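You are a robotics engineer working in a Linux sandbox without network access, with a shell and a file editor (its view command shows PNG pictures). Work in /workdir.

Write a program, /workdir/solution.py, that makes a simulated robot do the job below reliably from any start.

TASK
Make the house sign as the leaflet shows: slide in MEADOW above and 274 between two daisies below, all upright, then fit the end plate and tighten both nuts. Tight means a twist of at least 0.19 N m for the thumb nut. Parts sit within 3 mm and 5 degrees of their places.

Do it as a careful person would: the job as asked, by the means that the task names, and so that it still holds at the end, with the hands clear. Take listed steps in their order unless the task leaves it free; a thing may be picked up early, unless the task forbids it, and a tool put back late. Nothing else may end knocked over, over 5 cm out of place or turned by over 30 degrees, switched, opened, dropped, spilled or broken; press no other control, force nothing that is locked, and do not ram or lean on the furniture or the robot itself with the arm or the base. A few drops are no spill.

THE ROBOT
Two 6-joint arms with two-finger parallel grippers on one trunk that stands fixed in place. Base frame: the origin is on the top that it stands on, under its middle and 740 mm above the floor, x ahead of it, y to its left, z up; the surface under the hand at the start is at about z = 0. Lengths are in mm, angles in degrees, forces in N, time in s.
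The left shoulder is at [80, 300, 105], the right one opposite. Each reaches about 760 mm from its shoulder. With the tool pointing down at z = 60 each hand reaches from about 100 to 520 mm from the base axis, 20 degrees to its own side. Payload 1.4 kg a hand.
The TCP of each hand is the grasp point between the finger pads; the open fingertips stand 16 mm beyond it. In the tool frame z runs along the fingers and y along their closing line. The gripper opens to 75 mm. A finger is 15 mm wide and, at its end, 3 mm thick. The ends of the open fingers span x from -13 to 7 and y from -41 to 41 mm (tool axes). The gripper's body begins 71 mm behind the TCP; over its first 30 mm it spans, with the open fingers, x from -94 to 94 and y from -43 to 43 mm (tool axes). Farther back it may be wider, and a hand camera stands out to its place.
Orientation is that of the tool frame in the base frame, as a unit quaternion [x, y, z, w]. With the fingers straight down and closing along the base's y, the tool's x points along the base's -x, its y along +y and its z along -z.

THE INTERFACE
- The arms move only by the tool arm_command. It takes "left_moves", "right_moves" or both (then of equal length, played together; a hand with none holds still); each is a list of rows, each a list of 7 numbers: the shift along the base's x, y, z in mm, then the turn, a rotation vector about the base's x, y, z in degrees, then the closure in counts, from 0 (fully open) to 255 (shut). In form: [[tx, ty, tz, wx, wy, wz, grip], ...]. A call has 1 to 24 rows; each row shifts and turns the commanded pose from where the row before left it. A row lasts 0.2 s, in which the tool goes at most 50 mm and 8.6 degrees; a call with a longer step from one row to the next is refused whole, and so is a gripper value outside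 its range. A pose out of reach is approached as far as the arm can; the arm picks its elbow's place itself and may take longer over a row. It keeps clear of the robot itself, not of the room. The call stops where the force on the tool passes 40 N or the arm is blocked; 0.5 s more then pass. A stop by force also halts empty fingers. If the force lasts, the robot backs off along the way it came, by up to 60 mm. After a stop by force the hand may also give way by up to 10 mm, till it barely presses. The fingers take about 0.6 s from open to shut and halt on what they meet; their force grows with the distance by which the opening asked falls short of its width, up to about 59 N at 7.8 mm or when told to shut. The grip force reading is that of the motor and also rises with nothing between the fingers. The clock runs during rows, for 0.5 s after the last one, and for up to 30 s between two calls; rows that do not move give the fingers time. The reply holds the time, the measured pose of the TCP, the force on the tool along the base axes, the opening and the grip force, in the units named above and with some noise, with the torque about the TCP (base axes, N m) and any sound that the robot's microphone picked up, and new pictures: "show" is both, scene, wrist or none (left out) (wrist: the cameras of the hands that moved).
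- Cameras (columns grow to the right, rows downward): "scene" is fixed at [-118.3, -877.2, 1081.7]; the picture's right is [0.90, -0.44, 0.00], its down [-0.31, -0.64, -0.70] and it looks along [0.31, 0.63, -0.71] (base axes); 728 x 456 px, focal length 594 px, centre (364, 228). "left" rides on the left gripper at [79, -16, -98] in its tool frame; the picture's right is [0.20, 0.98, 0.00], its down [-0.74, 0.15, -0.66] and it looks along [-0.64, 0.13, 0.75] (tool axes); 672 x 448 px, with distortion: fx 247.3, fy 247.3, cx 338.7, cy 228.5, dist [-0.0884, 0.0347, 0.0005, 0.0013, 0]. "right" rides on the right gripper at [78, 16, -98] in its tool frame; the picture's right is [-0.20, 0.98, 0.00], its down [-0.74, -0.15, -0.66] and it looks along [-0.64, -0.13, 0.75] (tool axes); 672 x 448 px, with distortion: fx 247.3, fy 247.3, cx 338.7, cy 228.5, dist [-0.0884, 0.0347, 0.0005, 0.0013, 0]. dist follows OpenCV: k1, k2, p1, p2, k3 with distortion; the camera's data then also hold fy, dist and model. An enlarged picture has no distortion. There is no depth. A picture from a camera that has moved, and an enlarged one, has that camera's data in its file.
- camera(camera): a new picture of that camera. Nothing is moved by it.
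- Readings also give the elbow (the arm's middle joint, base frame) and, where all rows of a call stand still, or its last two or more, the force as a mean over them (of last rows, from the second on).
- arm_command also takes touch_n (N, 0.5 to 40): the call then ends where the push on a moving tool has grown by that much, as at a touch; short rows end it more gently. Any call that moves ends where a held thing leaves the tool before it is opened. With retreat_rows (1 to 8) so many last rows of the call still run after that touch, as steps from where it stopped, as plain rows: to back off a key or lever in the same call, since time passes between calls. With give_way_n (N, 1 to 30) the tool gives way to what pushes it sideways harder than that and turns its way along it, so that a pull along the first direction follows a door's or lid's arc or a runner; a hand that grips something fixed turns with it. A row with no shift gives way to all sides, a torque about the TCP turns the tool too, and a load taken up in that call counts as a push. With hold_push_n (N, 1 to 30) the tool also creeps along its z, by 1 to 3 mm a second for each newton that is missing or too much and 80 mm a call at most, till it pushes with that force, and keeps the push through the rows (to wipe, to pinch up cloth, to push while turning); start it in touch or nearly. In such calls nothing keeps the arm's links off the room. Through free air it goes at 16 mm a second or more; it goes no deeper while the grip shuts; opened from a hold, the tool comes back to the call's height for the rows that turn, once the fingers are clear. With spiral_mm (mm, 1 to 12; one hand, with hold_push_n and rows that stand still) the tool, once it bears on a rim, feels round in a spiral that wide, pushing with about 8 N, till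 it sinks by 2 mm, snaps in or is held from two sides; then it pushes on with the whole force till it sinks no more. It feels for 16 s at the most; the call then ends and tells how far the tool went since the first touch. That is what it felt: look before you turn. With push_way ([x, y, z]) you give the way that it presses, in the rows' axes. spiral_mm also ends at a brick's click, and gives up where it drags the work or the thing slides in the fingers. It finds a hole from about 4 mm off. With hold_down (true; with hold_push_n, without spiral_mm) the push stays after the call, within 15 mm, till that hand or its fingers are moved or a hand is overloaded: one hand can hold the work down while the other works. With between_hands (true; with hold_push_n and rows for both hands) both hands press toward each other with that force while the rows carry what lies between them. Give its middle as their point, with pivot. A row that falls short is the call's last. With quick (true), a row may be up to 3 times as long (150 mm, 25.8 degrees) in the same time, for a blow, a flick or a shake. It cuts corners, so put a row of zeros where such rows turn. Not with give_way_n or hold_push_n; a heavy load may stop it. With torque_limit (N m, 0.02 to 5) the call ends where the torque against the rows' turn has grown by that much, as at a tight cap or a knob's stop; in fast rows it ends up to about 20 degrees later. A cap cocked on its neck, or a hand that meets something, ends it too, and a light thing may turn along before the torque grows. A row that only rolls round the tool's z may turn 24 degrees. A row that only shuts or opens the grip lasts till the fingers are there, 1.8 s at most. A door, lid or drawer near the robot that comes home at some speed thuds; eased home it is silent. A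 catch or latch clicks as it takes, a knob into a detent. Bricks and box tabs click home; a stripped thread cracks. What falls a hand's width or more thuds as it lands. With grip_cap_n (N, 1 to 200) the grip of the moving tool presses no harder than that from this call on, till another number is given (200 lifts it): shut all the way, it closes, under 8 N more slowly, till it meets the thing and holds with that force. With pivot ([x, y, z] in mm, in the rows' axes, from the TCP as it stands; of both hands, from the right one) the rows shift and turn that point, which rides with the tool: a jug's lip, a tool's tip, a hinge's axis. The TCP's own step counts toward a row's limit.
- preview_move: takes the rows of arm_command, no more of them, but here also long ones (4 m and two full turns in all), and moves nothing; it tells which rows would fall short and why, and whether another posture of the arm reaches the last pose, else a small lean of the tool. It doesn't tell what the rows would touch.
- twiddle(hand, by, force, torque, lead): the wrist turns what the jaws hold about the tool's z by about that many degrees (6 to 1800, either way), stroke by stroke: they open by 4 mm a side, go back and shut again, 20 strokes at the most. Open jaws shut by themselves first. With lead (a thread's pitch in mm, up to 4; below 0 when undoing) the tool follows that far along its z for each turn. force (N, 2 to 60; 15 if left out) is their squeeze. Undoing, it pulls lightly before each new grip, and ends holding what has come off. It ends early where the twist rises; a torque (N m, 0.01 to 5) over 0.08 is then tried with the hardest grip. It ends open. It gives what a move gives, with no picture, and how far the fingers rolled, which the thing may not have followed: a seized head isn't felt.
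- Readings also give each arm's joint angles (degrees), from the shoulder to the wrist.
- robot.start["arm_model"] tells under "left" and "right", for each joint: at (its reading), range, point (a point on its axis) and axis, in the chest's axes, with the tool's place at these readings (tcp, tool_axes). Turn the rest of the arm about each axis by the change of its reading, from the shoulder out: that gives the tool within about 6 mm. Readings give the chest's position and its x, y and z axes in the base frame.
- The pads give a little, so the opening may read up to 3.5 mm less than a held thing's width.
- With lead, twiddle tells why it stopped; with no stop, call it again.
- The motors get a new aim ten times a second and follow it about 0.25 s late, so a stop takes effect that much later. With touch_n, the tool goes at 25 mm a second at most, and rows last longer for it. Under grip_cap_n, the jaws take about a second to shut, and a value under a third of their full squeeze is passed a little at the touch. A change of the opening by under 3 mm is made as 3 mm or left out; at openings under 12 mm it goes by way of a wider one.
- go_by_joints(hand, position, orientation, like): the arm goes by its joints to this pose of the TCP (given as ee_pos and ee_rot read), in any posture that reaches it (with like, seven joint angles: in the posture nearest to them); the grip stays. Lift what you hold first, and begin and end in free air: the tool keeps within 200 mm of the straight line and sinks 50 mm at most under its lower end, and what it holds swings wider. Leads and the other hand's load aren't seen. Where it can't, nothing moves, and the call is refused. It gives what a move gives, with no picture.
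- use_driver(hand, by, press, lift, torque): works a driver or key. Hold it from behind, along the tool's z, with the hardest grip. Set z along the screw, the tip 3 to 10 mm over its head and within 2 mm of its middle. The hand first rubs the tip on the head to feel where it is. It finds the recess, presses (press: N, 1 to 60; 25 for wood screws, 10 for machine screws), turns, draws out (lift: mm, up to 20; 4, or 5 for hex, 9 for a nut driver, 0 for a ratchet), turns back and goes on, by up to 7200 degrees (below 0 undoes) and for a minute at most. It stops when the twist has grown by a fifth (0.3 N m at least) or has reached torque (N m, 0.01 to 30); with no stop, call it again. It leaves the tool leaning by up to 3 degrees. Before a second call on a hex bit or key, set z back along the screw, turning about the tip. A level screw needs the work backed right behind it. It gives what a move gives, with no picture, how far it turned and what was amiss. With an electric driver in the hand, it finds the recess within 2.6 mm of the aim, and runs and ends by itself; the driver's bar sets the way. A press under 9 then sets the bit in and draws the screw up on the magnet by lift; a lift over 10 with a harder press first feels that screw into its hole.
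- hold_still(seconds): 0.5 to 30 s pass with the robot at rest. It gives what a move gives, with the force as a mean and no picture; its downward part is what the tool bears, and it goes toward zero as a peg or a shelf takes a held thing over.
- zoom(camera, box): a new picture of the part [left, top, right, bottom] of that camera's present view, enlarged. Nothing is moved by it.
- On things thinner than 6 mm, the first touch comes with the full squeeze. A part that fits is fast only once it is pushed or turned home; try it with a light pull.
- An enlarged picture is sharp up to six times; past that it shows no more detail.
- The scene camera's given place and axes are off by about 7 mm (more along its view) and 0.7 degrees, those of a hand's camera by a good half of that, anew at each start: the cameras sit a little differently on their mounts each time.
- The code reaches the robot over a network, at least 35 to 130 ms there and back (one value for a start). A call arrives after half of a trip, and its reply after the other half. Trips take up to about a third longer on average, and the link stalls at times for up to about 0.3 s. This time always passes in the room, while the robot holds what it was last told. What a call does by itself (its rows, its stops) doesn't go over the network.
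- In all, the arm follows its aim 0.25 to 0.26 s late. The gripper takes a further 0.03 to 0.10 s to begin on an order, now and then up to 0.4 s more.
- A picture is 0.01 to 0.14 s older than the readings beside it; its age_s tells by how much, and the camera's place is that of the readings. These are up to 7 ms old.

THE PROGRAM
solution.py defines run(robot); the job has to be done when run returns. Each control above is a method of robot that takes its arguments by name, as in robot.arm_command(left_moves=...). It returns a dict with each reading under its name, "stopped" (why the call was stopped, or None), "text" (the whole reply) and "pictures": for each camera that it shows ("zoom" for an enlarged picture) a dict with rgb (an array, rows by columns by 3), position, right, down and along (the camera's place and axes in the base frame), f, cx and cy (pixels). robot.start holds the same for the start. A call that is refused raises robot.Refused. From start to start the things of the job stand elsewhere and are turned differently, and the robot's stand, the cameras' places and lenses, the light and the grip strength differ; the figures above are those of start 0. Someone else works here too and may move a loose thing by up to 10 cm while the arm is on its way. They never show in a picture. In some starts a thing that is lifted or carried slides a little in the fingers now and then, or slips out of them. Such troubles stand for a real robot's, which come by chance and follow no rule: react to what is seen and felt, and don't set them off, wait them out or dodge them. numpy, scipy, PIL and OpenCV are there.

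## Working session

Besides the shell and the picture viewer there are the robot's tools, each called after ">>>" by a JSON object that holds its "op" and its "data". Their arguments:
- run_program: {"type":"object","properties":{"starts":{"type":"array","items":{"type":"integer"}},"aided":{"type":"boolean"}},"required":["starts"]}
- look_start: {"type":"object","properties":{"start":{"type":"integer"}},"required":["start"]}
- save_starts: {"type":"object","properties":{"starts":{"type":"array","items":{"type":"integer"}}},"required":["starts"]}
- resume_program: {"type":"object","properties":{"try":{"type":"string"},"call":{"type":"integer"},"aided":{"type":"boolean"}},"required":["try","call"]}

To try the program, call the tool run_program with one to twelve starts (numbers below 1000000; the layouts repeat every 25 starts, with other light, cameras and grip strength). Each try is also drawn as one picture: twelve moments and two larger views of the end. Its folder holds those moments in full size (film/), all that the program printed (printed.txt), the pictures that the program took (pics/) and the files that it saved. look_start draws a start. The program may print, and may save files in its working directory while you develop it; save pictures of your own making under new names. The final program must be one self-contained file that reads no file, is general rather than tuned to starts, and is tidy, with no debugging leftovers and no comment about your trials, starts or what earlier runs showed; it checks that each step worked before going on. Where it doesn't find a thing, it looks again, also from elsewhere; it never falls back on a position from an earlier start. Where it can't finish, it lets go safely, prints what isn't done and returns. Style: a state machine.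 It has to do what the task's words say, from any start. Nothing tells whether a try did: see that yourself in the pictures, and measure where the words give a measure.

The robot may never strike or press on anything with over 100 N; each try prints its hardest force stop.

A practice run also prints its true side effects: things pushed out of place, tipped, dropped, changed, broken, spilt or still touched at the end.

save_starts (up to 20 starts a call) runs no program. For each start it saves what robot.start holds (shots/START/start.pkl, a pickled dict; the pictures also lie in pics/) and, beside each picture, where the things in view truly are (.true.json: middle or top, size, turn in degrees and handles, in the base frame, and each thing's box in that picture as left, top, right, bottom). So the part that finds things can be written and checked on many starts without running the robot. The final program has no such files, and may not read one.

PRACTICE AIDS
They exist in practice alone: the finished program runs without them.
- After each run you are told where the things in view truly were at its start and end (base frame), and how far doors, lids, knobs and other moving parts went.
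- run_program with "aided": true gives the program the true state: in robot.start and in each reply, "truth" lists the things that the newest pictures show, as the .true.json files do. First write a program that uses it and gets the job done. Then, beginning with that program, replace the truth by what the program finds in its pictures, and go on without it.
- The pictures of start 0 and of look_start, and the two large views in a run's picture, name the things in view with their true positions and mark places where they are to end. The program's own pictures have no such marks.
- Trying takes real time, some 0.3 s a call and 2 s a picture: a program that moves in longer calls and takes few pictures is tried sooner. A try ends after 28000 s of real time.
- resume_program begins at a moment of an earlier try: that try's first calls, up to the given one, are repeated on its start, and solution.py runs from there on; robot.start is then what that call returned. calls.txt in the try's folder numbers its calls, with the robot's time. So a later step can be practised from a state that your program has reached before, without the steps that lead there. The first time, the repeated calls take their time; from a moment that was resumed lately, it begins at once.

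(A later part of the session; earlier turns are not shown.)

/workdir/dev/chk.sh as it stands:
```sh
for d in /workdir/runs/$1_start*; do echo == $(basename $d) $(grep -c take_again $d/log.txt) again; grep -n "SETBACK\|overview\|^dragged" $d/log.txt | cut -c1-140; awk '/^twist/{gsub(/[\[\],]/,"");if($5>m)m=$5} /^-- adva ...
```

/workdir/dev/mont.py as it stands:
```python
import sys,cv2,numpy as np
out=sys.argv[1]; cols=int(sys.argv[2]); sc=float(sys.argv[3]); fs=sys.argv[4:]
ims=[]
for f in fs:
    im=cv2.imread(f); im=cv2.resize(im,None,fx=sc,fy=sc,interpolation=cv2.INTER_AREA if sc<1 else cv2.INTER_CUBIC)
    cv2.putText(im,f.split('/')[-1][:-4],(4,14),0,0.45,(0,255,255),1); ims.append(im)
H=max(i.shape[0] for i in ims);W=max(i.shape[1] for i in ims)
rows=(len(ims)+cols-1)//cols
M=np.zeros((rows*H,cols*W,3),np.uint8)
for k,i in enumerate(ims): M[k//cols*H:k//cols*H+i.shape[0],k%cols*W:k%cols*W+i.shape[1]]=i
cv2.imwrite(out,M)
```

>>> {"op": "run_program", "data": {"starts": [62,29,35,45,50]}}

```text
start 62: the program ran to its end; ended at 941 s after 704 calls; force stops 0; side effects: none; picture: runs/035_start62/film.png
truly, at the start (base frame, mm): slate sign frame middle [401.0, 136.0, 19.0], turned 84.0 degrees; letter m tile middle [213.0, 79.0, 4.0], turned 95.0 degrees; letter e tile middle [632.0, 69.0, 4.0], turned -33.0 degrees; letter a tile middle [633.0, -87.0, 4.0], turned 91.0 degrees; letter d tile middle [352.0, -97.0, 4.0], turned 130.0 degrees; letter o tile middle [742.0, 140.0, 4.0], turned -119.0 degrees; letter w tile middle [128.0, -47.0, 4.0], turned 152.0 degrees; daisy tile middle [757.0, 14.0, 4.0], turned -79.0 degrees; number two tile middle [79.0, 110.0, 4.0], turned 56.0 degrees; number seven tile middle [722.0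, -302.0, 4.0], turned 116.0 degrees; number four tile middle [138.0, -210.0, 4.0], turned 65.0 degrees; daisy tile middle [218.0, -20.0, 4.0], turned 147.0 degrees; end plate middle [390.0, -192.0, 10.0], turned -89.0 degrees; thumb nut middle [543.0, -172.0, 7.0], turned -128.0 degrees; thumb nut middle [263.0, -190.0, 7.0], turned 142.0 degrees; leaflet middle [433.0, -350.0, 133.0], turned 179.0 degrees
truly, at the end (base frame, mm): slate sign frame middle [401.0, 136.0, 19.0], turned 84.0 degrees; letter m tile middle [359.0, 51.0, 18.0], turned 84.0 degrees; letter e tile middle [363.0, 86.0, 18.0], turned 84.0 degrees; letter a tile middle [366.0, 121.0, 18.0], turned 84.0 degrees; letter d tile middle [370.0, 155.0, 18.0], turned 84.0 degrees; letter o tile middle [373.0, 190.0, 18.0], turned 84.0 degrees; letter w tile middle [377.0, 225.0, 18.0], turned 84.0 degrees; daisy tile middle [757.0, 14.0, 4.0], turned -79.0 degrees; number two tile middle [442.0, 204.0, 18.0], turned 84.0 degrees; number seven tile middle [722.0, -302.0, 4.0], turned 116.0 degrees; number four tile middle [138.0, -210.0, 4.0], turned 65.0 degrees; daisy tile middle [437.0, 162.0, 18.0], turned 84.0 degrees; end plate middle [390.0, -192.0, 10.0], turned -89.0 degrees; thumb nut middle [543.0, -172.0, 7.0], turned -128.0 degrees; thumb nut middle [263.0, -190.0, 7.0], turned 142.0 degrees; leaflet middle [432.0, -350.0, 133.0], turned 179.0 degrees
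Stopped, since the 7 tile is not found. Not in place: the 7 tile, the 4 tile, the daisy tile, the end plate, a thumb nut, a thumb nut

start 29: the program ran to its end; ended at 1656 s after 1288 calls; force stops 0; side effects: none; picture: runs/035_start29/film.png
truly, at the start (base frame, mm): slate sign frame middle [254.0, 320.0, 19.0], turned -109.0 degrees; letter m tile middle [468.0, 90.0, 4.0], turned -159.0 degrees; letter e tile middle [133.0, 567.0, 4.0], turned 162.0 degrees; letter a tile middle [436.0, 707.0, 4.0], turned 75.0 degrees; letter d tile middle [496.0, 13.0, 4.0], turned -100.0 degrees; letter o tile middle [211.0, 596.0, 4.0], turned -30.0 degrees; letter w tile middle [287.0, 59.0, 4.0], turned 43.0 degrees; daisy tile middle [549.0, 674.0, 4.0], turned 78.0 degrees; number two tile middle [370.0, -15.0, 4.0], turned 151.0 degrees; number seven tile middle [457.0, 599.0, 4.0], turned 97.0 degrees; number four tile middle [177.0, 59.0, 4.0], turned -115.0 degrees; daisy tile middle [522.0, -87.0, 4.0], turned -134.0 degrees; end plate middle [470.0, 293.0, 10.0], turned -13.0 degrees; thumb nut middle [445.0, 480.0, 7.0], turned 46.0 degrees; thumb nut middle [494.0, 158.0, 7.0], turned 158.0 degrees; sun picture tile middle [368.0, -267.0, 5.0], turned 2.0 degrees
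truly, at the end (base frame, mm): slate sign frame middle [253.0, 320.0, 19.0], turned -109.0 degrees; letter m tile middle [313.0, 393.0, 18.0], turned -109.0 degrees; letter e tile middle [302.0, 360.0, 18.0], turned -109.0 degrees; letter a tile middle [290.0, 327.0, 18.0], turned -109.0 degrees; letter d tile middle [279.0, 294.0, 18.0], turned -109.0 degrees; letter o tile middle [267.0, 262.0, 18.0], turned -109.0 degrees; letter w tile middle [256.0, 229.0, 18.0], turned -109.0 degrees; daisy tile middle [194.0, 253.0, 18.0], turned -109.0 degrees; number two tile middle [236.0, 372.0, 18.0], turned -109.0 degrees; number seven tile middle [222.0, 332.0, 18.0], turned -109.0 degrees; number four tile middle [208.0, 293.0, 18.0], turned -109.0 degrees; daisy tile middle [250.0, 411.0, 18.0], turned -109.0 degrees; end plate middle [210.0, 196.0, 28.0], turned -109.0 degrees; pennant picture tile middle [274.0, -455.0, 5.0], turned -94.0 degrees; lighthouse picture tile middle [368.0, -455.0, 5.0], turned -4.0 degrees; number five tile middle [369.0, 630.0, 4.0], turned -94.0 degrees
Stopped, since a thumb nut is not seen where it was. Not in place: a thumb nut

start 35: the program ran to its end; ended at 1175 s after 769 calls; force stops 0; side effects: none; picture: runs/035_start35/film.png
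truly, at the start (base frame, mm): slate sign frame middle [219.0, 528.0, 19.0], turned -176.0 degrees; letter m tile middle [425.0, 267.0, 4.0], turned 151.0 degrees; letter e tile middle [451.0, 716.0, 4.0], turned -88.0 degrees; letter a tile middle [146.0, 673.0, 4.0], turned -179.0 degrees; letter d tile middle [306.0, 364.0, 4.0], turned -58.0 degrees; letter o tile middle [97.0, 750.0, 4.0], turned 66.0 degrees; letter w tile middle [130.0, 46.0, 4.0], turned -90.0 degrees; daisy tile middle [299.0, 698.0, 4.0], turned 170.0 degrees; number two tile middle [389.0, 117.0, 4.0], turned 38.0 degrees; number seven tile middle [545.0, 721.0, 4.0], turned 85.0 degrees; number four tile middle [199.0, 113.0, 4.0], turned 31.0 degrees; end plate middle [460.0, 444.0, 10.0], turned 0.0 degrees; thumb nut middle [425.0, 606.0, 7.0], turned -49.0 degrees; thumb nut middle [455.0, 169.0, 7.0], turned -180.0 degrees; starfish picture tile middle [368.0, -261.0, 5.0], turned -93.0 degrees; lighthouse picture tile middle [368.0, -355.0, 5.0], turned -4.0 degrees
truly, at the end (base frame, mm): slate sign frame middle [218.0, 529.0, 19.0], turned -176.0 degrees; letter m tile middle [309.0, 502.0, 18.0], turned -176.0 degrees; letter e tile middle [274.0, 499.0, 18.0], turned -176.0 degrees; letter a tile middle [239.0, 497.0, 18.0], turned -176.0 degrees; letter d tile middle [204.0, 494.0, 18.0], turned -176.0 degrees; letter o tile middle [170.0, 492.0, 18.0], turned -176.0 degrees; letter w tile middle [135.0, 490.0, 18.0], turned -176.0 degrees; daisy tile middle [301.0, 567.0, 18.0], turned -176.0 degrees; number two tile middle [259.0, 564.0, 18.0], turned -176.0 degrees; number seven tile middle [217.0, 561.0, 18.0], turned -176.0 degrees; number four tile middle [176.0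, 559.0, 18.0], turned -176.0 degrees; daisy tile middle [134.0, 556.0, 18.0], turned -176.0 degrees; end plate middle [87.0, 520.0, 28.0], turned 4.0 degrees; thumb nut middle [83.0, 587.0, 32.0], turned 116.0 degrees; thumb nut middle [92.0, 453.0, 32.0], turned -73.0 degrees; pennant picture tile middle [274.0, -355.0, 5.0], turned -94.0 degrees
The sign is assembled and both nuts are tight.

start 45: the program ran to its end; ended at 1115 s after 716 calls; force stops 0; side effects: none; picture: runs/035_start45/film.png
truly, at the start (base frame, mm): slate sign frame middle [324.0, 310.0, 19.0], turned -90.0 degrees; letter m tile middle [421.0, -42.0, 4.0], turned -64.0 degrees; letter e tile middle [64.0, 517.0, 4.0], turned 0.0 degrees; letter a tile middle [620.0, 601.0, 4.0], turned -136.0 degrees; letter d tile middle [473.0, 119.0, 4.0], turned 25.0 degrees; letter o tile middle [181.0, 269.0, 4.0], turned -63.0 degrees; letter w tile middle [360.0, 26.0, 4.0], turned 82.0 degrees; daisy tile middle [288.0, 700.0, 4.0], turned 33.0 degrees; number two tile middle [92.0, 128.0, 4.0], turned -54.0 degrees; number seven tile middle [442.0, 606.0, 4.0], turned -165.0 degrees; number four tile middle [640.0, 3.0, 4.0], turned -48.0 degrees; daisy tile middle [267.0, 22.0, 4.0], turned 50.0 degrees; end plate middle [481.0, 331.0, 10.0], turned 8.0 degrees; thumb nut middle [467.0, 533.0, 7.0], turned -18.0 degrees; thumb nut middle [461.0, 204.0, 7.0], turned 179.0 degrees; sun picture tile middle [368.0, -267.0, 5.0], turned 2.0 degrees
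truly, at the end (base frame, mm): slate sign frame middle [325.0, 310.0, 19.0], turned -90.0 degrees; letter m tile middle [357.0, 398.0, 18.0], turned -90.0 degrees; letter e tile middle [358.0, 364.0, 18.0], turned -90.0 degrees; letter a tile middle [358.0, 329.0, 18.0], turned -90.0 degrees; letter d tile middle [358.0, 294.0, 18.0], turned -90.0 degrees; letter o tile middle [358.0, 259.0, 18.0], turned -90.0 degrees; letter w tile middle [358.0, 224.0, 18.0], turned -90.0 degrees; daisy tile middle [291.0, 395.0, 18.0], turned -90.0 degrees; number two tile middle [292.0, 353.0, 18.0], turned -90.0 degrees; number seven tile middle [292.0, 311.0, 18.0], turned -90.0 degrees; number four tile middle [292.0, 269.0, 18.0], turned -90.0 degrees; daisy tile middle [292.0, 227.0, 18.0], turned -90.0 degrees; end plate middle [325.0, 178.0, 28.0], turned 90.0 degrees; thumb nut middle [259.0, 179.0, 32.0], turned 86.0 degrees; thumb nut middle [393.0, 180.0, 32.0], turned -40.0 degrees; starfish picture tile middle [368.0, -361.0, 5.0], turned -93.0 degrees
The sign is assembled and both nuts are tight.

start 50: the program ran to its end; ended at 1124 s after 728 calls; force stops 0; side effects: none; picture: runs/035_start50/film.png
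truly, at the start (base frame, mm): slate sign frame middle [258.0, 13.0, 19.0], turned -180.0 degrees; letter m tile middle [425.0, -220.0, 4.0], turned -133.0 degrees; letter e tile middle [183.0, 236.0, 4.0], turned -132.0 degrees; letter a tile middle [275.0, 332.0, 4.0], turned -2.0 degrees; letter d tile middle [271.0, -296.0, 4.0], turned -57.0 degrees; letter o tile middle [311.0, 402.0, 4.0], turned -103.0 degrees; letter w tile middle [227.0, -409.0, 4.0], turned 10.0 degrees; daisy tile middle [293.0, 198.0, 4.0], turned -149.0 degrees; number two tile middle [425.0, -320.0, 4.0], turned 136.0 degrees; number seven tile middle [557.0, 396.0, 4.0], turned 90.0 degrees; number four tile middle [556.0, -284.0, 4.0], turned 155.0 degrees; daisy tile middle [264.0, -195.0, 4.0], turned -87.0 degrees; end plate middle [463.0, 84.0, 10.0], turned 1.0 degrees; thumb nut middle [399.0, 227.0, 7.0], turned 91.0 degrees; thumb nut middle [348.0, -146.0, 7.0], turned -90.0 degrees; number five tile middle [369.0, 330.0, 4.0], turned -94.0 degrees
truly, at the end (base frame, mm): slate sign frame middle [258.0, 14.0, 19.0], turned 180.0 degrees; letter e tile middle [311.0, -19.0, 18.0], turned 180.0 degrees; letter a tile middle [276.0, -20.0, 18.0], turned 180.0 degrees; letter d tile middle [241.0, -19.0, 18.0], turned 180.0 degrees; letter o tile middle [206.0, -20.0, 18.0], turned 180.0 degrees; letter w tile middle [172.0, -19.0, 18.0], turned 180.0 degrees; daisy tile middle [342.0, 47.0, 18.0], turned 180.0 degrees; number two tile middle [300.0, 47.0, 18.0], turned 180.0 degrees; number seven tile middle [259.0, 47.0, 18.0], turned 180.0 degrees; number four tile middle [217.0, 47.0, 18.0], turned 180.0 degrees; daisy tile middle [175.0, 47.0, 18.0], turned 180.0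 degrees; end plate middle [126.0, 13.0, 28.0], turned 0.0 degrees; thumb nut middle [127.0, 81.0, 32.0], turned 34.0 degrees; thumb nut middle [126.0, -53.0, 32.0], turned -91.0 degrees; sail picture tile middle [274.0, -567.0, 5.0], turned -85.0 degrees; number five tile middle [369.0, 330.0, 4.0], turned -94.0 degrees
The sign is assembled and both nuts are tight.
```

```bash
cd /workdir; bash dev/chk.sh 035 | cut -c1-120; awk '/-- choose 7/{p=1} p' runs/035_start62/log.txt | grep -v "^around v...$" | cut -c1-200 | head -70
```

```text
== 035_start29 0 again
183:SETBACK the fingers met something on the way down
384:dragged [7.3 5.  2. ] 2.74 [2.5, 2.6, 1.0]
511:SETBACK the left arm stopped: stopped in row 1 (left hand): the held thing left the tool; the commanded pose is now 
781:SETBACK a thumb nut is not seen where it was
870:SETBACK a thumb nut is not seen where it was
909:SETBACK a thumb nut is not seen where it was
1271:SETBACK a thumb nut is not seen where it was
1311:SETBACK a thumb nut is not seen where it was
1331:SETBACK a thumb nut is not seen where it was
1341:SETBACK a thumb nut is not seen where it was
1469:SETBACK a thumb nut is out of reach
1479:SETBACK a thumb nut is not seen where it was
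1486:SETBACK a thumb nut is out of reach
1495:SETBACK a thumb nut is not seen where it was
1525:SETBACK a thumb nut is not seen where it was
twist 0.47; 
== 035_start35 0 again
275:dragged [7.4 7.1 2.1] 2.31 [1.8, 1.6, 0.9]
twist 0.38; twist 0.41; 
== 035_start45 0 again
74:dragged [9.7 3.2 3.5] 2.98 [4.4, 1.0, 1.4]
331:dragged [15.1  8.8 11.9] 4.94 [4.2, 2.2, 1.2]
twist 0.47; twist 0.42; 
== 035_start50 0 again
311:SETBACK the 4 tile is not seen where it was
500:SETBACK the left arm stopped: stopped in row 5 (left hand): the held thing left the tool; the commanded pose is now 
twist 0.37; twist 0.41; 
== 035_start62 0 again
93:SETBACK the A tile is not seen where it was
180:dragged [ 8.8 -2.2  4.4] 2.55 [3.9, -1.4, 0.0]
335:SETBACK a pose is beyond the right arm's reach
345:SETBACK the 7 tile is not seen where it was

-- choose 7 #410 632s
grip left 55.00 -30 inf [ 725.6 -306.2    0. ]
touch left 0 inf 165.80 23.49 -110.17 [-12.6  12.2] 46.20
touch left 75.00 inf 165.80 23.49 -110.17 [-12.6  12.2] 46.20
touch right 0 inf 165.80 23.49 -110.17 [-12.6  12.2] 46.20
touch right 75.00 8.52 6.26 46.74 -106.20 [ 12.9 -16.7] 18.76
-- approach 7 #410 639s
measure v070 1.00/142
at [-1.9 -6.5  2.6  0.   0.  -0.3]
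-- drag 7 #415 646s
SETBACK a pose is beyond the right arm's reach
-- recover 7 #415 646s
-- choose 7 #415 646s
grip left 55.00 -30 inf [ 728.1 -304.9    0. ]
touch left 0 inf 165.66 23.49 -110.17 [-12.6  12.2] 46.20
touch left 75.00 inf 165.66 23.49 -110.17 [-12.6  12.2] 46.20
touch right 0 inf 165.66 23.49 -110.17 [-12.6  12.2] 46.20
touch right 75.00 10.16 5.47 47.19 -106.08 [  7.  -12.7] 18.28
-- approach 7 #415 650s
measure v071 None
SETBACK the 7 tile is not seen where it was
-- recover 7 #417 654s
-- choose 7 #417 654s
-- search 7 #417 654s
around v122 0.72/79 daisy [453.1 173.3  -4.7]
around v127 0.74/92 daisy [440.  162.6  12.6]
around v153 0.83/108 0.82/107 0.82/107 M [362.1  50.7  10.1] A [368.8 121.6  11. ] E [364.7  85.9  11.2]
around v161 0.82/106 0.81/105 A [368.8 122.3   9.5] E [365.7  86.5  10.3]
around v162 0.82/106 0.96/101 W [375.6 226.6   9.9] D [361.2 152.4   2.9]
around v163 0.80/113 0.82/106 0.75/93 0.84/87 2 [442.6 206.1  10.9] W [375.9 226.6  10.1] daisy [442.3 166.3  19. ] D [368.9 155.6  10.8]
around v164 0.98/123 0.94/102 daisy [435.  161.4   6.2] D [361.7 153.1   5.3]
around v165 0.78/97 0.73/74 daisy [437.8 163.1  10.5] D [374.2 158.   16. ]
around v166 0.99/124 0.80/113 0.80/104 daisy [434.8 161.1   5.7] 2 [442.4 205.9  11. ] W [376.4 226.5  11. ]
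around v167 0.80/104 0.84/87 W [376.5 226.5  11.1] D [367.2 154.8   8.9]
around v172 1.00/142 4 [ 141.6 -211.4    4.5]
around v173 1.00/142 4 [ 141.6 -211.3    4.6]
around v176 1.00/142 4 [ 141.6 -211.5    4.4]
around v177 1.00/142 4 [ 141.6 -211.4    4.5]
around v184 0.92/121 4 [ 139.7 -208.5    1.5]
around v202 0.81/81 E [370.5  80.1   3.9]
around v203 0.73/85 0.83/83 O [374.  189.2  14.1] E [363.2  86.2  14.8]
around v208 0.81/105 A [370.5 119.4   9.7]
around v209 0.80/104 0.84/84 A [370.5 120.   11.6] E [363.3  86.7  15.6]
around v210 0.82/106 A [370.9 119.3   9.4]
around v211 0.82/106 0.77/88 A [370.7 119.4   9.8] O [375.3 190.9  14.3]
around v232 0.81/115 2 [444.  202.6  11.4]
around v234 0.83/118 2 [445.3 201.6   9.3]
around v235 0.80/114 daisy [439.1 160.6  12.5]
around v262 0.79/103 A [372.7 116.8   6.7]
around v269 0.78/102 0.72/66 D [372.8 156.6  13.2] O [377.3 190.    9.5]
around v372 0.82/106 M [370.3  64.5  -3.3]
around v381 0.91/71 daisy [433.5 156.   19.2]
around v382 0.89/120 daisy [436.3 165.3   9.6]
around v383 0.96/128 0.81/105 daisy [436.1 168.8   8. ] A [368.8 120.8  15.3]
around v384 0.96/131 daisy [434.7 170.3   4.1]
around v385 0.77/105 daisy [437.1 166.6   9.3]
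around v386 0.86/120 daisy [437.6 163.8  12.1]
around v387 0.96/131 daisy [435.  170.    4.7]
around v392 1.00/142 4 [ 141.4 -211.5    4.3]
around v393 1.00/142 4 [ 141.4 -211.4    4.4]
around v396 1.00/142 4 [ 141.5 -211.4    4.4]
around v397 1.00/142 4 [ 141.5 -211.4    4.5]
around v402 1.00/142 4 [ 140.8 -209.5    2.9]
around v403 1.00/142 4 [ 140.7 -208.6    4. ]
around v404 1.00/142 4 [ 140.9 -209.8    2.4]
around v405 1.00/142 4 [ 140.9 -209.5    2.9]
around v422 0.82/105 0.80/104 A [369.  123.    6.9] W [380.8 234.1   4.6]
around v423 0.83/108 0.82/107 E [365.1  85.9  10.3] W [378.7 227.2  11.5]
around v428 0.86/108 A [371.6 125.1   4.9]
around v429 0.88/114 0.79/103 E [366.2  86.3   9.8] M [361.   50.4  12.3]
```

```bash
cd /workdir; awk '/-- advance plate/{p=1} p' runs/035_start29/log.txt | grep -v "^around v[0-9]*$" | grep -v "^stroke\|^twist\|^touch\|^lowered" | cut -c1-170 | head -130; cd dev; python mont.py /tmp/m1.png 2 0.6 ../runs/035_start62/dbg/v070*.jpg ../runs/035_start62/dbg/v071*.jpg
```

```text
-- advance plate #574 879s
-- choose nut #574 879s
grip left 24.50 0 1.03 [442.4 478.9   0. ]
-- approach nut #574 881s
measure v097 0.97/93
at [-0.5  1.3  0.4  0.   0.  -0. ]
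-- grasp nut #577 885s
gap 23.60 24.50
-- carry nut #581 888s
to True [131.   67.4  38. ] 150.00
-- set_nut nut #582 892s
hold v098 0.95/55 [ 1.8  0.2  1.9  0.4 -0.4 -0. ]
frame v099 0.96/229 [ 0.5  0.7 -1.   0.2 -0.1 -0.2]
stud v100 0.97/28 [130.7  67.4   0. ]
over [-0.4 -0.3 -0.2] 0.23
-- check_nut nut #591 901s
frame v101 0.98/201 [-0.3 -0.1 -0.9  0.2 -0.1  0. ]
inspect v102 0.98/95 [131.3  67.2  32.4   0.2  -0.1 150. ] left 0
-- turn_nut nut #594 903s
arc 247.50 left 0.00
gap 23.20 24.50
gap 22.90 24.50
gap 23.60 24.50
gap 23.20 24.50
gap 22.30 24.50
gap 23.60 24.50
gap 23.60 24.50
gap 22.30 24.50
gap 23.60 24.50
gap 23.60 24.50
-- check_nut nut #639 1009s
frame v103 0.95/198 [ 0.1 -0.3 -1.1  0.1 -0.1 -0.1]
inspect v104 0.98/94 [131.2  67.3  27.3   0.1   0.1  -0. ] left 0
-- tighten_nut nut #642 1012s
arc 247.50 left 0.00
gap 23.20 24.50
-- check_nut nut #649 1017s
frame v105 0.95/208 [ 0.2 -0.3 -1.1  0.1 -0.1 -0.1]
inspect v106 0.98/94 [131.2  67.4  27.4   0.1   0.   -0. ] left 0
-- advance nut #652 1020s
-- choose nut #652 1020s
grip left 24.50 0 1.15 [491.1 155.2   0. ]
-- approach nut #652 1022s
measure v107 0.90/86 0.90/87
at [-0.1 -0.5  1.1  0.   0.  -0. ]
-- grasp nut #654 1025s
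gap 23.20 24.50
-- carry nut #659 1029s
to True [131.  -67.4  38. ] 180.00
SETBACK the left arm stopped: stopped in row 1 (left hand): the held thing left the tool; the commanded pose is now the measured one
-- recover nut #660 1031s
-- choose nut #662 1032s
-- search nut #662 1032s
around v138 0.83/81 0.72/71 nut [614.6 361.5  -2.8] nut [596.3 283.7   5.9]
around v139 0.72/71 0.71/70 nut [616.6 264.1  13.7] nut [593.2 355.3  15. ]
around v188 0.90/89 0.73/72 nut [602.9 126.5  -2.2] nut [573.1 106.2  -4.4]
around v309 0.73/72 nut [560.8 422.9  17.8]
around v369 0.93/92 0.88/87 0.78/76 nut [358.1 696.   19. ] nut [393.4 701.7  18.8] nut [394.2 722.6  17.7]
-- choose nut #839 1188s
grip left 24.50 30 6.85 [358.1 696.   19. ]
-- approach nut #839 1192s
measure v370 None
SETBACK a thumb nut is not seen where it was
-- recover nut #841 1194s
-- choose nut #842 1195s
-- search nut #842 1195s
around v371 0.75/74 0.76/73 nut [267.4 750.3  -0.5] nut [266.  784.   -1.2]
around v391 0.80/70 nut [250.3 788.   -1.2]
around v392 0.70/64 nut [287.6 728.4  15.9]
around v394 0.72/71 nut [318.6 727.1  22. ]
around v401 0.72/71 nut [451.3 735.2   0. ]
around v422 0.77/75 nut [135.3 834.4  18.3]
around v426 0.71/70 nut [135.2 835.9  17.1]
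around v432 0.80/78 nut [561.6 419.4  18.2]
around v451 0.84/82 nut [267.2 750.5   2.7]
-- choose nut #892 1235s
grip left 24.50 41 16.66 [267.2 750.5   2.7]
-- approach nut #892 1237s
measure v452 None
SETBACK a thumb nut is not seen where it was
-- recover nut #894 1240s
-- choose nut #895 1241s
-- search nut #895 1241s
around v453 0.70/69 0.73/54 nut [297.6 781.9  -3.4] nut [314.  822.5  -4.3]
around v454 0.80/78 0.76/74 nut [296.9 762.6  15.1] nut [265.3 762.1  13.9]
around v456 0.74/73 nut [266.4 759.7  18.9]
around v460 0.82/80 0.81/79 nut [265.7 760.6  18.1] nut [297.  760.5  16.7]
around v462 0.80/79 0.71/70 nut [298.5 761.2  18.5] nut [266.2 761.7  17.2]
around v464 0.86/84 0.72/71 nut [265.5 763.7  15.8] nut [297.5 760.4  17. ]
around v466 0.79/78 nut [266.4 760.6  17.8]
around v470 0.81/79 0.81/79 nut [297.2 760.2  16.7] nut [266.2 761.2  17.5]
around v472 0.78/76 0.74/73 nut [298.3 760.1  19.2] nut [266.3 760.6  17.7]
around v483 0.83/81 0.83/72 nut [253.1 749.3   1.2] nut [249.  787.6  -1.3]
-- choose nut #915 1259s
grip left 24.50 41 19.71 [253.1 749.3   1.2]
-- approach nut #915 1262s
measure v484 None
SETBACK a thumb nut is not seen where it was
-- recover nut #917 1265s
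-- choose nut #918 1265s
-- search nut #918 1265s
around v485 0.78/76 0.73/72 0.73/55 nut [285.4 777.1   2.6] nut [249.5 778.6  -0.7] nut [306.6 899.3  -2.3]
around v486 0.75/74 nut [252.2 756.2  16.7]
around v488 0.79/77 nut [254.6 758.6  18. ]
around v491 0.72/71 nut [284.9 777.3  -2. ]
around v492 0.77/75 0.77/75 nut [253.8 758.1  18.2] nut [285.3 758.6  16.5]
around v494 0.77/75 0.76/74 nut [286.5 758.1  19.1] nut [253.2 757.4  18.7]
around v495 0.86/84 0.80/79 nut [248.6 779.6  -1.1] nut [285.1 778.3  -0.1]
around v496 0.82/80 nut [253.6 757.3  17.5]
around v498 0.78/76 nut [254.  760.   16.8]
around v502 0.82/80 0.73/72 nut [285.3 756.9  17.5] nut [253.3 753.4  19.1]
around v504 0.78/76 0.71/70 nut [286.5 758.5  18.7] nut [252.6 756.6  19.2]
around v515 0.70/69 0.77/65 0.72/65 nut [252.7 748.    3.3] nut [251.2 790.5  -3. ] nut [288.1 748.6   2. ]
around v516 0.77/65 nut [287.6 728.6  20.7]
around v518 0.78/77 0.72/71 nut [318.  726.1  22. ] nut [255.5 725.7  18.8]
around v519 0.72/64 nut [289.7 749.7   3.8]
around v545 0.70/69 nut [450.6 732.3   0.5]
around v565 0.71/70 0.71/70 nut [246.3 780.8   0.4] nut [282.7 779.9  -1.3]
around v566 0.76/74 0.76/74 nut [251.  760.6  16. ] nut [281.3 762.2  15.6]
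around v567 0.73/72 nut [214.6 776.    1.2]
around v568 0.78/76 nut [250.9 759.9  19.3]
around v572 0.81/79 0.79/77 nut [251.1 759.6  19.6] nut [281.8 763.5  15. ]
around v576 0.72/71 nut [566.8 417.5  15.1]
around v606 0.87/86 0.79/78 nut [487.9 793.   14.7] nut [477.4 749.5  18.9]
around v625 0.70/69 nut [632.1 416.4   3.4]
around v636 0.73/72 nut [562.2 421.6  18.3]
around v795 0.78/76 0.76/74 nut [301.6 766.7  -2.5] nut [267.2 766.3   0.6]
around v796 0.72/71 0.72/71 nut [342.4 738.9  14.8] nut [302.6 743.2  18.9]
around v805 0.74/70 nut [290.4 746.7   3. ]
around v810 0.70/69 nut [257.7 728.3  17. ]
```

View /tmp/m1.png

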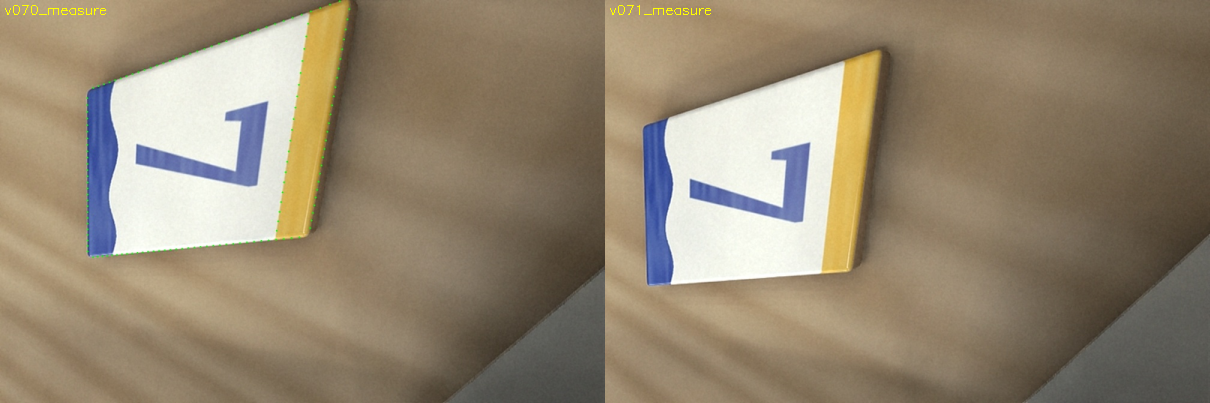

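View /workdir/runs/035_start29/film.png

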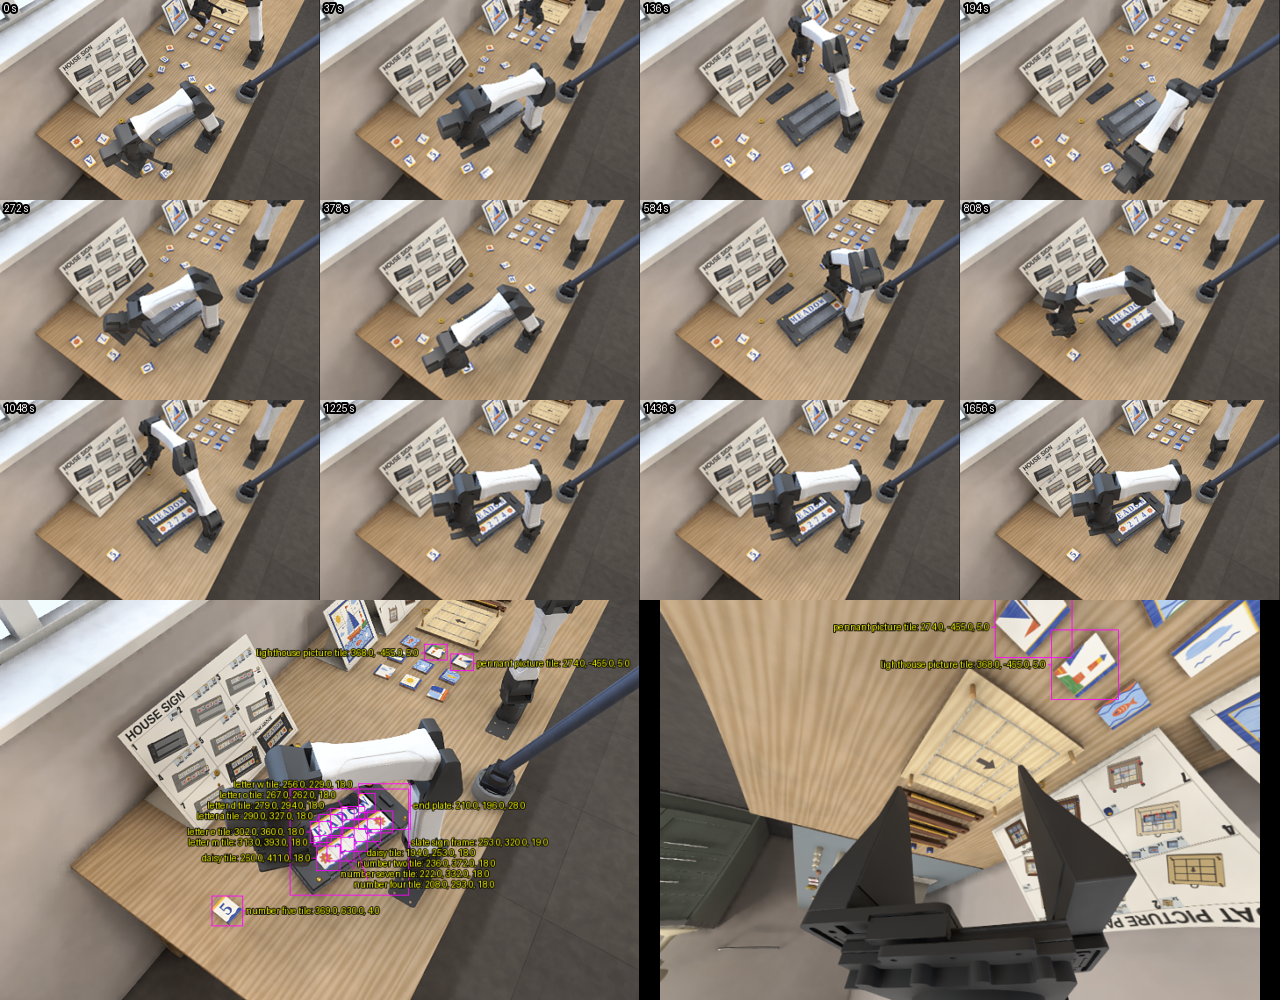

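```bash
cd /workdir; ls runs/035_start29/film; sed -n '657,668p' runs/035_start29/calls.txt | cut -c1-260; grep -n "held thing left" runs/035_start29/tap.txt | cut -c1-400 | head; cd dev; python mont.py /tmp/m1.png 2 1 ../runs/035_start29/film/08*.png ../runs/035_start29/film/07*.png; python mont.py /tmp/m2.png 4 0.45 ../runs/035_start29/dbg/v1{07,08,09,10,18,19,28,29,38,39,48,58}*.jpg
```

```text
00_0s.png
01_37s.png
02_136s.png
03_194s.png
04_272s.png
05_378s.png
06_584s.png
07_808s.png
08_1048s.png
09_1225s.png
10_1436s.png
11_1656s.png
657 1043.7 s arm_command
658 1044.7 s arm_command
659 1046.4 s arm_command
660 1047.6 s arm_command
661 1048.5 s arm_command
662 1049.7 s arm_command
663 1050.6 s go_by_joints
664 1056.1 s arm_command
665 1057.2 s arm_command
666 1058.4 s arm_command
667 1058.5 s zoom
668 1058.9 s zoom
660:660 arm_command {'left_moves': 12} t=1047.6 real=0.7 stop=stopped in row 1 (left hand): the held thing left the tool; the commanded pose is now the measured one left joints allow a turn about the tool's z of: [60.0, -20.0] | stopped in row 1 (left hand): the held thing left the tool; the commanded pose is now the measured one
```

View /tmp/m1.png

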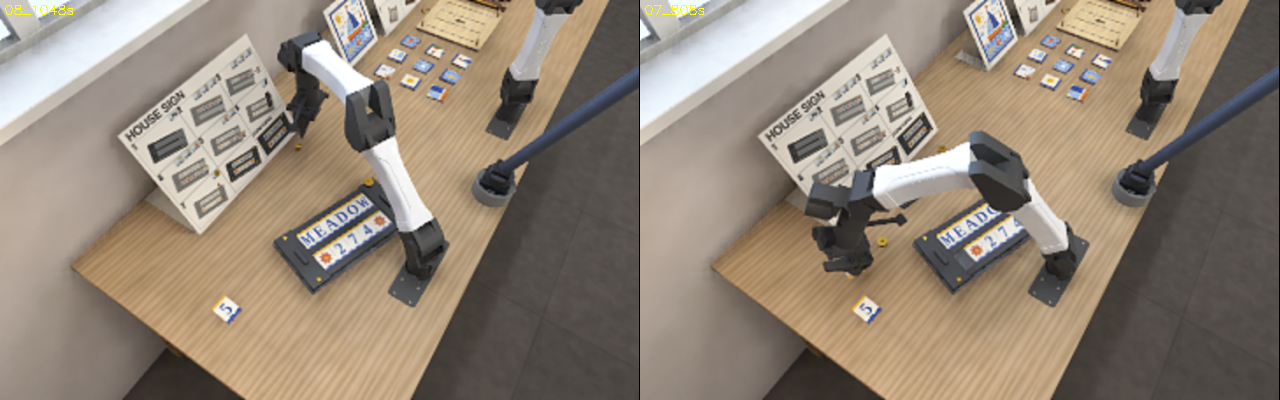

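View /tmp/m2.png

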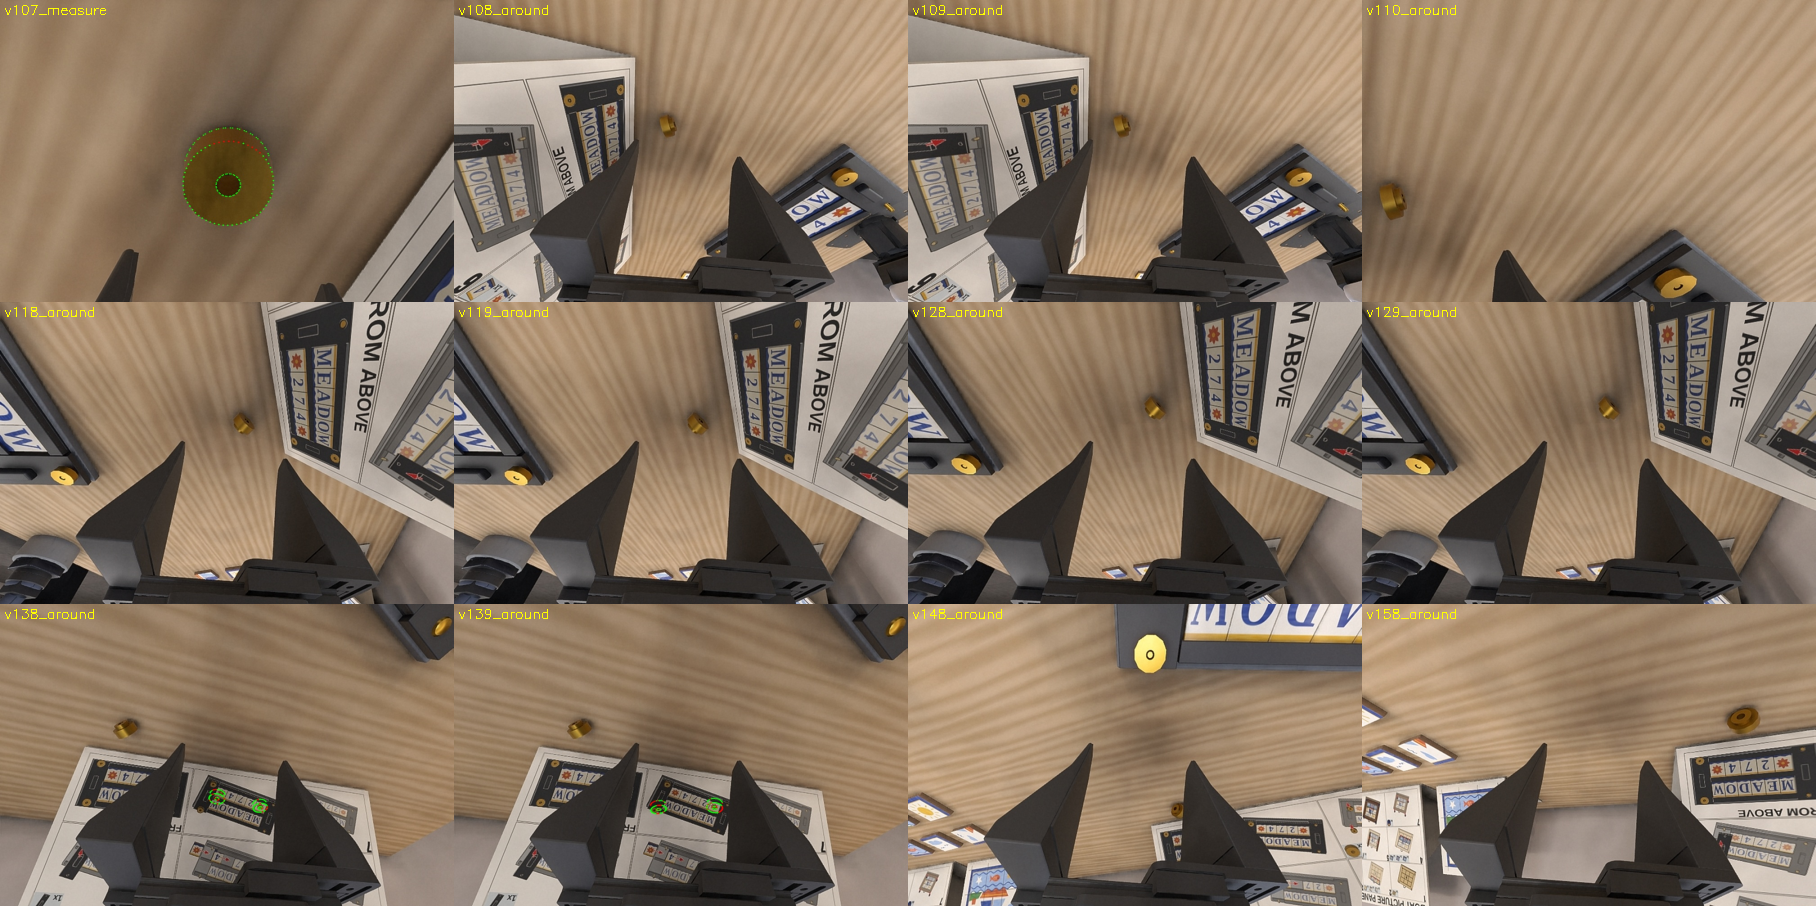

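```bash
cd /workdir; for f in runs/0{22,24,27,29,31,32,33,34,35}*/log.txt; do awk -v f=$f '/^-- /{st=$2" "$3} /SETBACK.*(held thing left|has slipped|missed|sit well)/{print f, st, substr($0,9,70); n=4} ' $f; done | sed 's/runs\///; s/\/log.txt//'; for f in runs/0{22,24,27,29,31,32,33,34,35}*/log.txt; do grep -c "^-- carry" $f; done | paste -sd+ | bc;  ls -d runs/0{22,24,27,29,31,32,33,34,35}* | wc -l; sed -n 1,135p src/e_find.py
```

```text
022_start0 grasp plate the fingers missed the end plate
024_start12 lay_tile E the E tile does not sit well in the hand
024_start12 lay_tile A the A tile does not sit well in the hand
024_start12 lay_tile A the A tile does not sit well in the hand
024_start12 lay_tile A the A tile does not sit well in the hand
024_start12 lay_tile O the O tile does not sit well in the hand
027_start1 grasp D the fingers missed the D tile
027_start3 grasp nut the left arm stopped: stopped in row 5 (left hand): the held thing lef
029_start6 grasp plate the right arm stopped: stopped in row 5 (right hand): the held thing l
031_start26 lay_tile A the A tile does not sit well in the hand
031_start9 carry W the left arm stopped: stopped in row 6 (left hand): the held thing lef
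032_start15 grasp A the fingers missed the A tile
032_start15 lay_tile D the D tile does not sit well in the hand
032_start16 lay_plate plate the end plate does not sit well in the hand
032_start9 grasp nut the left arm stopped: stopped in row 5 (left hand): the held thing lef
033_start19 grasp D the fingers missed the D tile
033_start20 grasp daisy the fingers missed the daisy tile
035_start29 carry nut the left arm stopped: stopped in row 1 (left hand): the held thing lef
035_start50 carry nut the left arm stopped: stopped in row 5 (left hand): the held thing lef
42


# ---------------------------------------------------------------- finding things in a picture

# How far a pose may differ from the expected one, along and about the thing's own axes.
ROUGH, LEVEL, NEAR, ASKEW = (10, 10, 25, 3, 3, 8), (10, 10, 8, 1.5, 1.5, 5), (8, 8, 4, 1, 1, 8), (8, 8, 10, 15, 15, 8)
STEADY, IN_CHANNEL = (5, 5, 2, 0.4, 0.4, 2), (8, 1.5, 0.5, 0.5, 0.5, 3)
ON_STUD, ON_STUDS, LYING_FLAT = (1, 1, 5, 1, 1, 1), (1, 1, 5, 3, 8, 1), (0.5, 0.5, 2, 0.5, 2, 0.3)

BLUE, YELLOW, RED = (-0.9, -1.05), (-0.45, 1.2), (-0.65, 1.0)
FINGER_OUTLINES = {
    -1: ([(6.6, 3.4, 12.4), (6.6, 4.5, 6.1), (6.6, 5.9, -1.5), (6.6, 7.2, -10.1), (6.6, 11.4, -21.1), (6.6, 17, -34.3)],
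         [(5, 0.7, 16.1), (0.2, 1, 17.7), (-8.2, 1.8, 22.2), (-12.7, 1.8, 18.4), (-19, 2, 13), (-28, 2.4, 5.3)],
         [(6.4, 2.9, 14.4), (6.4, 2, 14.8)]),
    1: ([(6.6, 1.7, 13.2), (6.6, 2.7, 7.8), (6.6, 3.9, 1.2), (6.6, 5, -6.6), (6.6, 7.8, -16.1), (6.6, 13, -27.9)],
        [(5, -1, 14.6), (0.2, -0.8, 15.4), (-8.2, 1.1, 18.8), (-12.7, 1.4, 14.6), (-19, 1.6, 8.8), (-28, 2.5, 0.6)],
        [(6.5, -0.1, 14.4), (6.4, 1.2, 14.8)])}


def painted_face(label):
    """Brightness and warmth of a tile's face, at 2 cells a mm about its middle (rows along x)."""
    face = np.zeros((161, 161, 2), np.float32)
    face[:, round(80 + 2 * BAND_Y):], face[:, :round(80 + 2 * WAVE_Y)] = YELLOW, BLUE
    for width, *points in GLYPHS.get(label, ()):
        cells = np.round(80 + 2 * np.reshape(points, (-1, 2))[:, ::-1]).astype(np.int32)
        cv2.polylines(face, [cells], False, RED if label == "daisy" else BLUE, round(2 * width - 1))
    if label == "daisy":
        cv2.circle(face, (83, 80), 8, YELLOW, -1)
    return cv2.GaussianBlur(face, (0, 0), 2)


def unit(patches):
    """Patches (..., samples, channels) as zero-mean unit vectors, for correlation."""
    centred = (patches - patches.mean(-2, keepdims=True)).reshape(patches.shape[:-2] + (-1,))
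    return centred / (length(centred)[..., None] + 1e-6)


FACE_POINTS = grid(np.arange(-15, 15.1, 1.5), np.arange(-25.5, 25.6, 1.5), [TILE_THICK])
ON_GLYPH = np.abs(FACE_POINTS[:, 1] - 1.5) < 17
FACES = np.array([painted_face(label)[tuple((80 + 2 * FACE_POINTS[:, :2]).astype(int).T)] for label in GLYPHS])


class Plan:
    """Colours on a level grid (rows along x), and where they are seen."""

    def __init__(self, colour, seen, xs, ys):
        self.colour, self.seen, self.xs, self.ys = colour, seen, xs, ys
        self.cell = xs[1] - xs[0]
        self.layers = np.dstack([colour[..., 0] * seen, colour[..., 1] * seen, seen]).astype(np.float32)

    def without(self, mask):
        return Plan(self.colour, self.seen & ~mask, self.xs, self.ys)

    def mean(self, pattern, reach, yaw):
        """Mean brightness and warmth, and the share that is seen, under a pattern of a thing's own x and y."""
        steps = self.cell * np.arange(-(reach // self.cell) - 1, reach // self.cell + 2)
        x, y = np.meshgrid(steps, steps, indexing="ij")
        cosine, sine = np.cos(np.radians(yaw)), np.sin(np.radians(yaw))
        kernel = pattern(cosine * x + sine * y, cosine * y - sine * x).astype(np.float32)
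        bright, warm, count = cv2.split(cv2.filter2D(self.layers, -1, kernel, borderType=cv2.BORDER_CONSTANT))
        return bright / np.maximum(count, 0.5), warm / np.maximum(count, 0.5), count / kernel.sum()

    def peaks(self, scores, yaws, least, spacing, most):
        """Poses of the highest local maxima of scores (yaw, x, y)."""
        scores = np.array(scores, np.float32)
        best, size = scores.max(0), int(spacing / self.cell) * 2 + 1
        found = np.argwhere((best == cv2.dilate(best, np.ones((size, size)))) & (best > least))
        found = sorted(found, key=lambda cell: -best[tuple(cell)])[:most]
        return [flat(self.xs[i], self.ys[j], yaws[scores[:, i, j].argmax()]) for i, j in found]

    def spot(self, label):
        """Likely places of a kind of thing."""
        return self.spot_tiles() if label in WIDTHS else self.spot_nuts() if label == "nut" else self.spot_slabs(label)

    def spot_tiles(self):
        """Tiles have a yellow band, a white middle and a blue wave."""
        scores = {}
        for yaw in range(0, 180, 15):
            top, middle, bottom = (self.mean(lambda x, y: (np.abs(x) < 16.5) & (np.abs(y - at) < half), 32, yaw)
                                   for at, half in ((24, 3.3), (0, 20), (-24, 3.3)))
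            for heading, band, wave in ((yaw, top, bottom), (yaw + 180, bottom, top)):
                least = np.minimum.reduce([band[1] - middle[1] + 0.2, middle[1] - wave[1], 1.5 * (middle[0] - wave[0])])
                scores[heading] = (least + 0.15 * (band[1] - wave[1])) * (np.minimum(top[2], bottom[2]) > 0.5)
        return self.peaks(list(scores.values()), list(scores), 0.22, 12, 24)

    def spot_nuts(self):
        """Nuts are discs that are warmer in colour than all around them."""
        _, warm, share = self.mean(lambda x, y: np.hypot(x, y) < 10.5, 11, 0)
        around = [self.mean(lambda x, y: np.hypot(x - 22, y) < 5.5, 27, yaw)[1] for yaw in range(0, 360, 60)]
        return self.peaks([(warm - np.sort(around, 0)[-2]) * (share > 0.7)], [0], 0.12, 14, 14)

    def spot_slabs(self, label):
        """The frame and the plate are rectangles that are colder in colour than their surroundings."""
        (a, b), yaws, scores = SHAPES[label].half, np.arange(0, 180, 5), []
        for yaw in yaws:
            def warmth(pattern):
                return self.mean(pattern, np.hypot(a, b) + 15, yaw)[1:]
            inside, share = warmth(lambda x, y: (np.abs(x) < a) & (np.abs(y) < b))
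            sides = [warmth(lambda x, y: (np.abs(k * x - a - 8) < 6) & (np.abs(y) < b))[0] for k in (1, -1)]
            sides += [warmth(lambda x, y: (np.abs(k * y - b - 8) < 6) & (np.abs(x) < a))[0] for k in (1, -1)]
            scores.append((np.sort(sides, 0)[:3].mean(0) - inside) * (share > 0.6))
        places = self.peaks(scores, yaws, 0.1, 30, 6)
        return places if label == "plate" else places + [place @ turn(2, 180) for place in places]


def window(view, middle, reach, cell, height):
    """The plan at a height around a place, cut down to what the view shows of it; None if nothing.

    Its warmth counts from that of the wood."""
    xs, ys = (middle[k] + np.arange(-reach, reach + 0.1, cell) for k in range(2))
    colour, seen = view.plan(inv(view.camera) @ shift(z=height), xs, ys)
    seen &= np.hypot(xs[:, None] - view.camera[0, 3], ys - view.camera[1, 3]) < 2.4 * view.camera[2, 3]
    if seen.sum() * cell ** 2 < 1000:
        return None
    colour[..., 1] -= np.percentile(colour[seen, 1], 75)
    rows, columns = (slice(k.min(), k.max() + 2) for k in np.nonzero(seen))
    return Plan(colour[rows, columns], seen[rows, columns], xs[rows], ys[columns])


def match_face(view, places, labels):
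    """Correlation of the picture with tile faces at several places: of the whole, and of the glyph."""
    uv = view.pixels(apply(places, FACE_POINTS))
    patches = view.sample(view.blurred(0.7 * view.scale(places[0])), uv)[..., :2]
    seen = view.shows(uv).mean(0) > 0.7
    if seen.mean() < 0.5:
        return np.zeros((2, len(places), len(labels)))
    faces = FACES[[list(GLYPHS).index(label) for label in labels]]
    return np.array([unit(patches[:, part]) @ unit(faces[:, part]).T for part in (seen, seen & ON_GLYPH)])


def edge_stages(view, shape, place, *reaches):
    """Fitting stages that search so many mm, but two pixels at least."""
    return [(shape.edges, max(2.0, round(reach * view.scale(place))), None) for reach in reaches]

bash: bc: command not found
```

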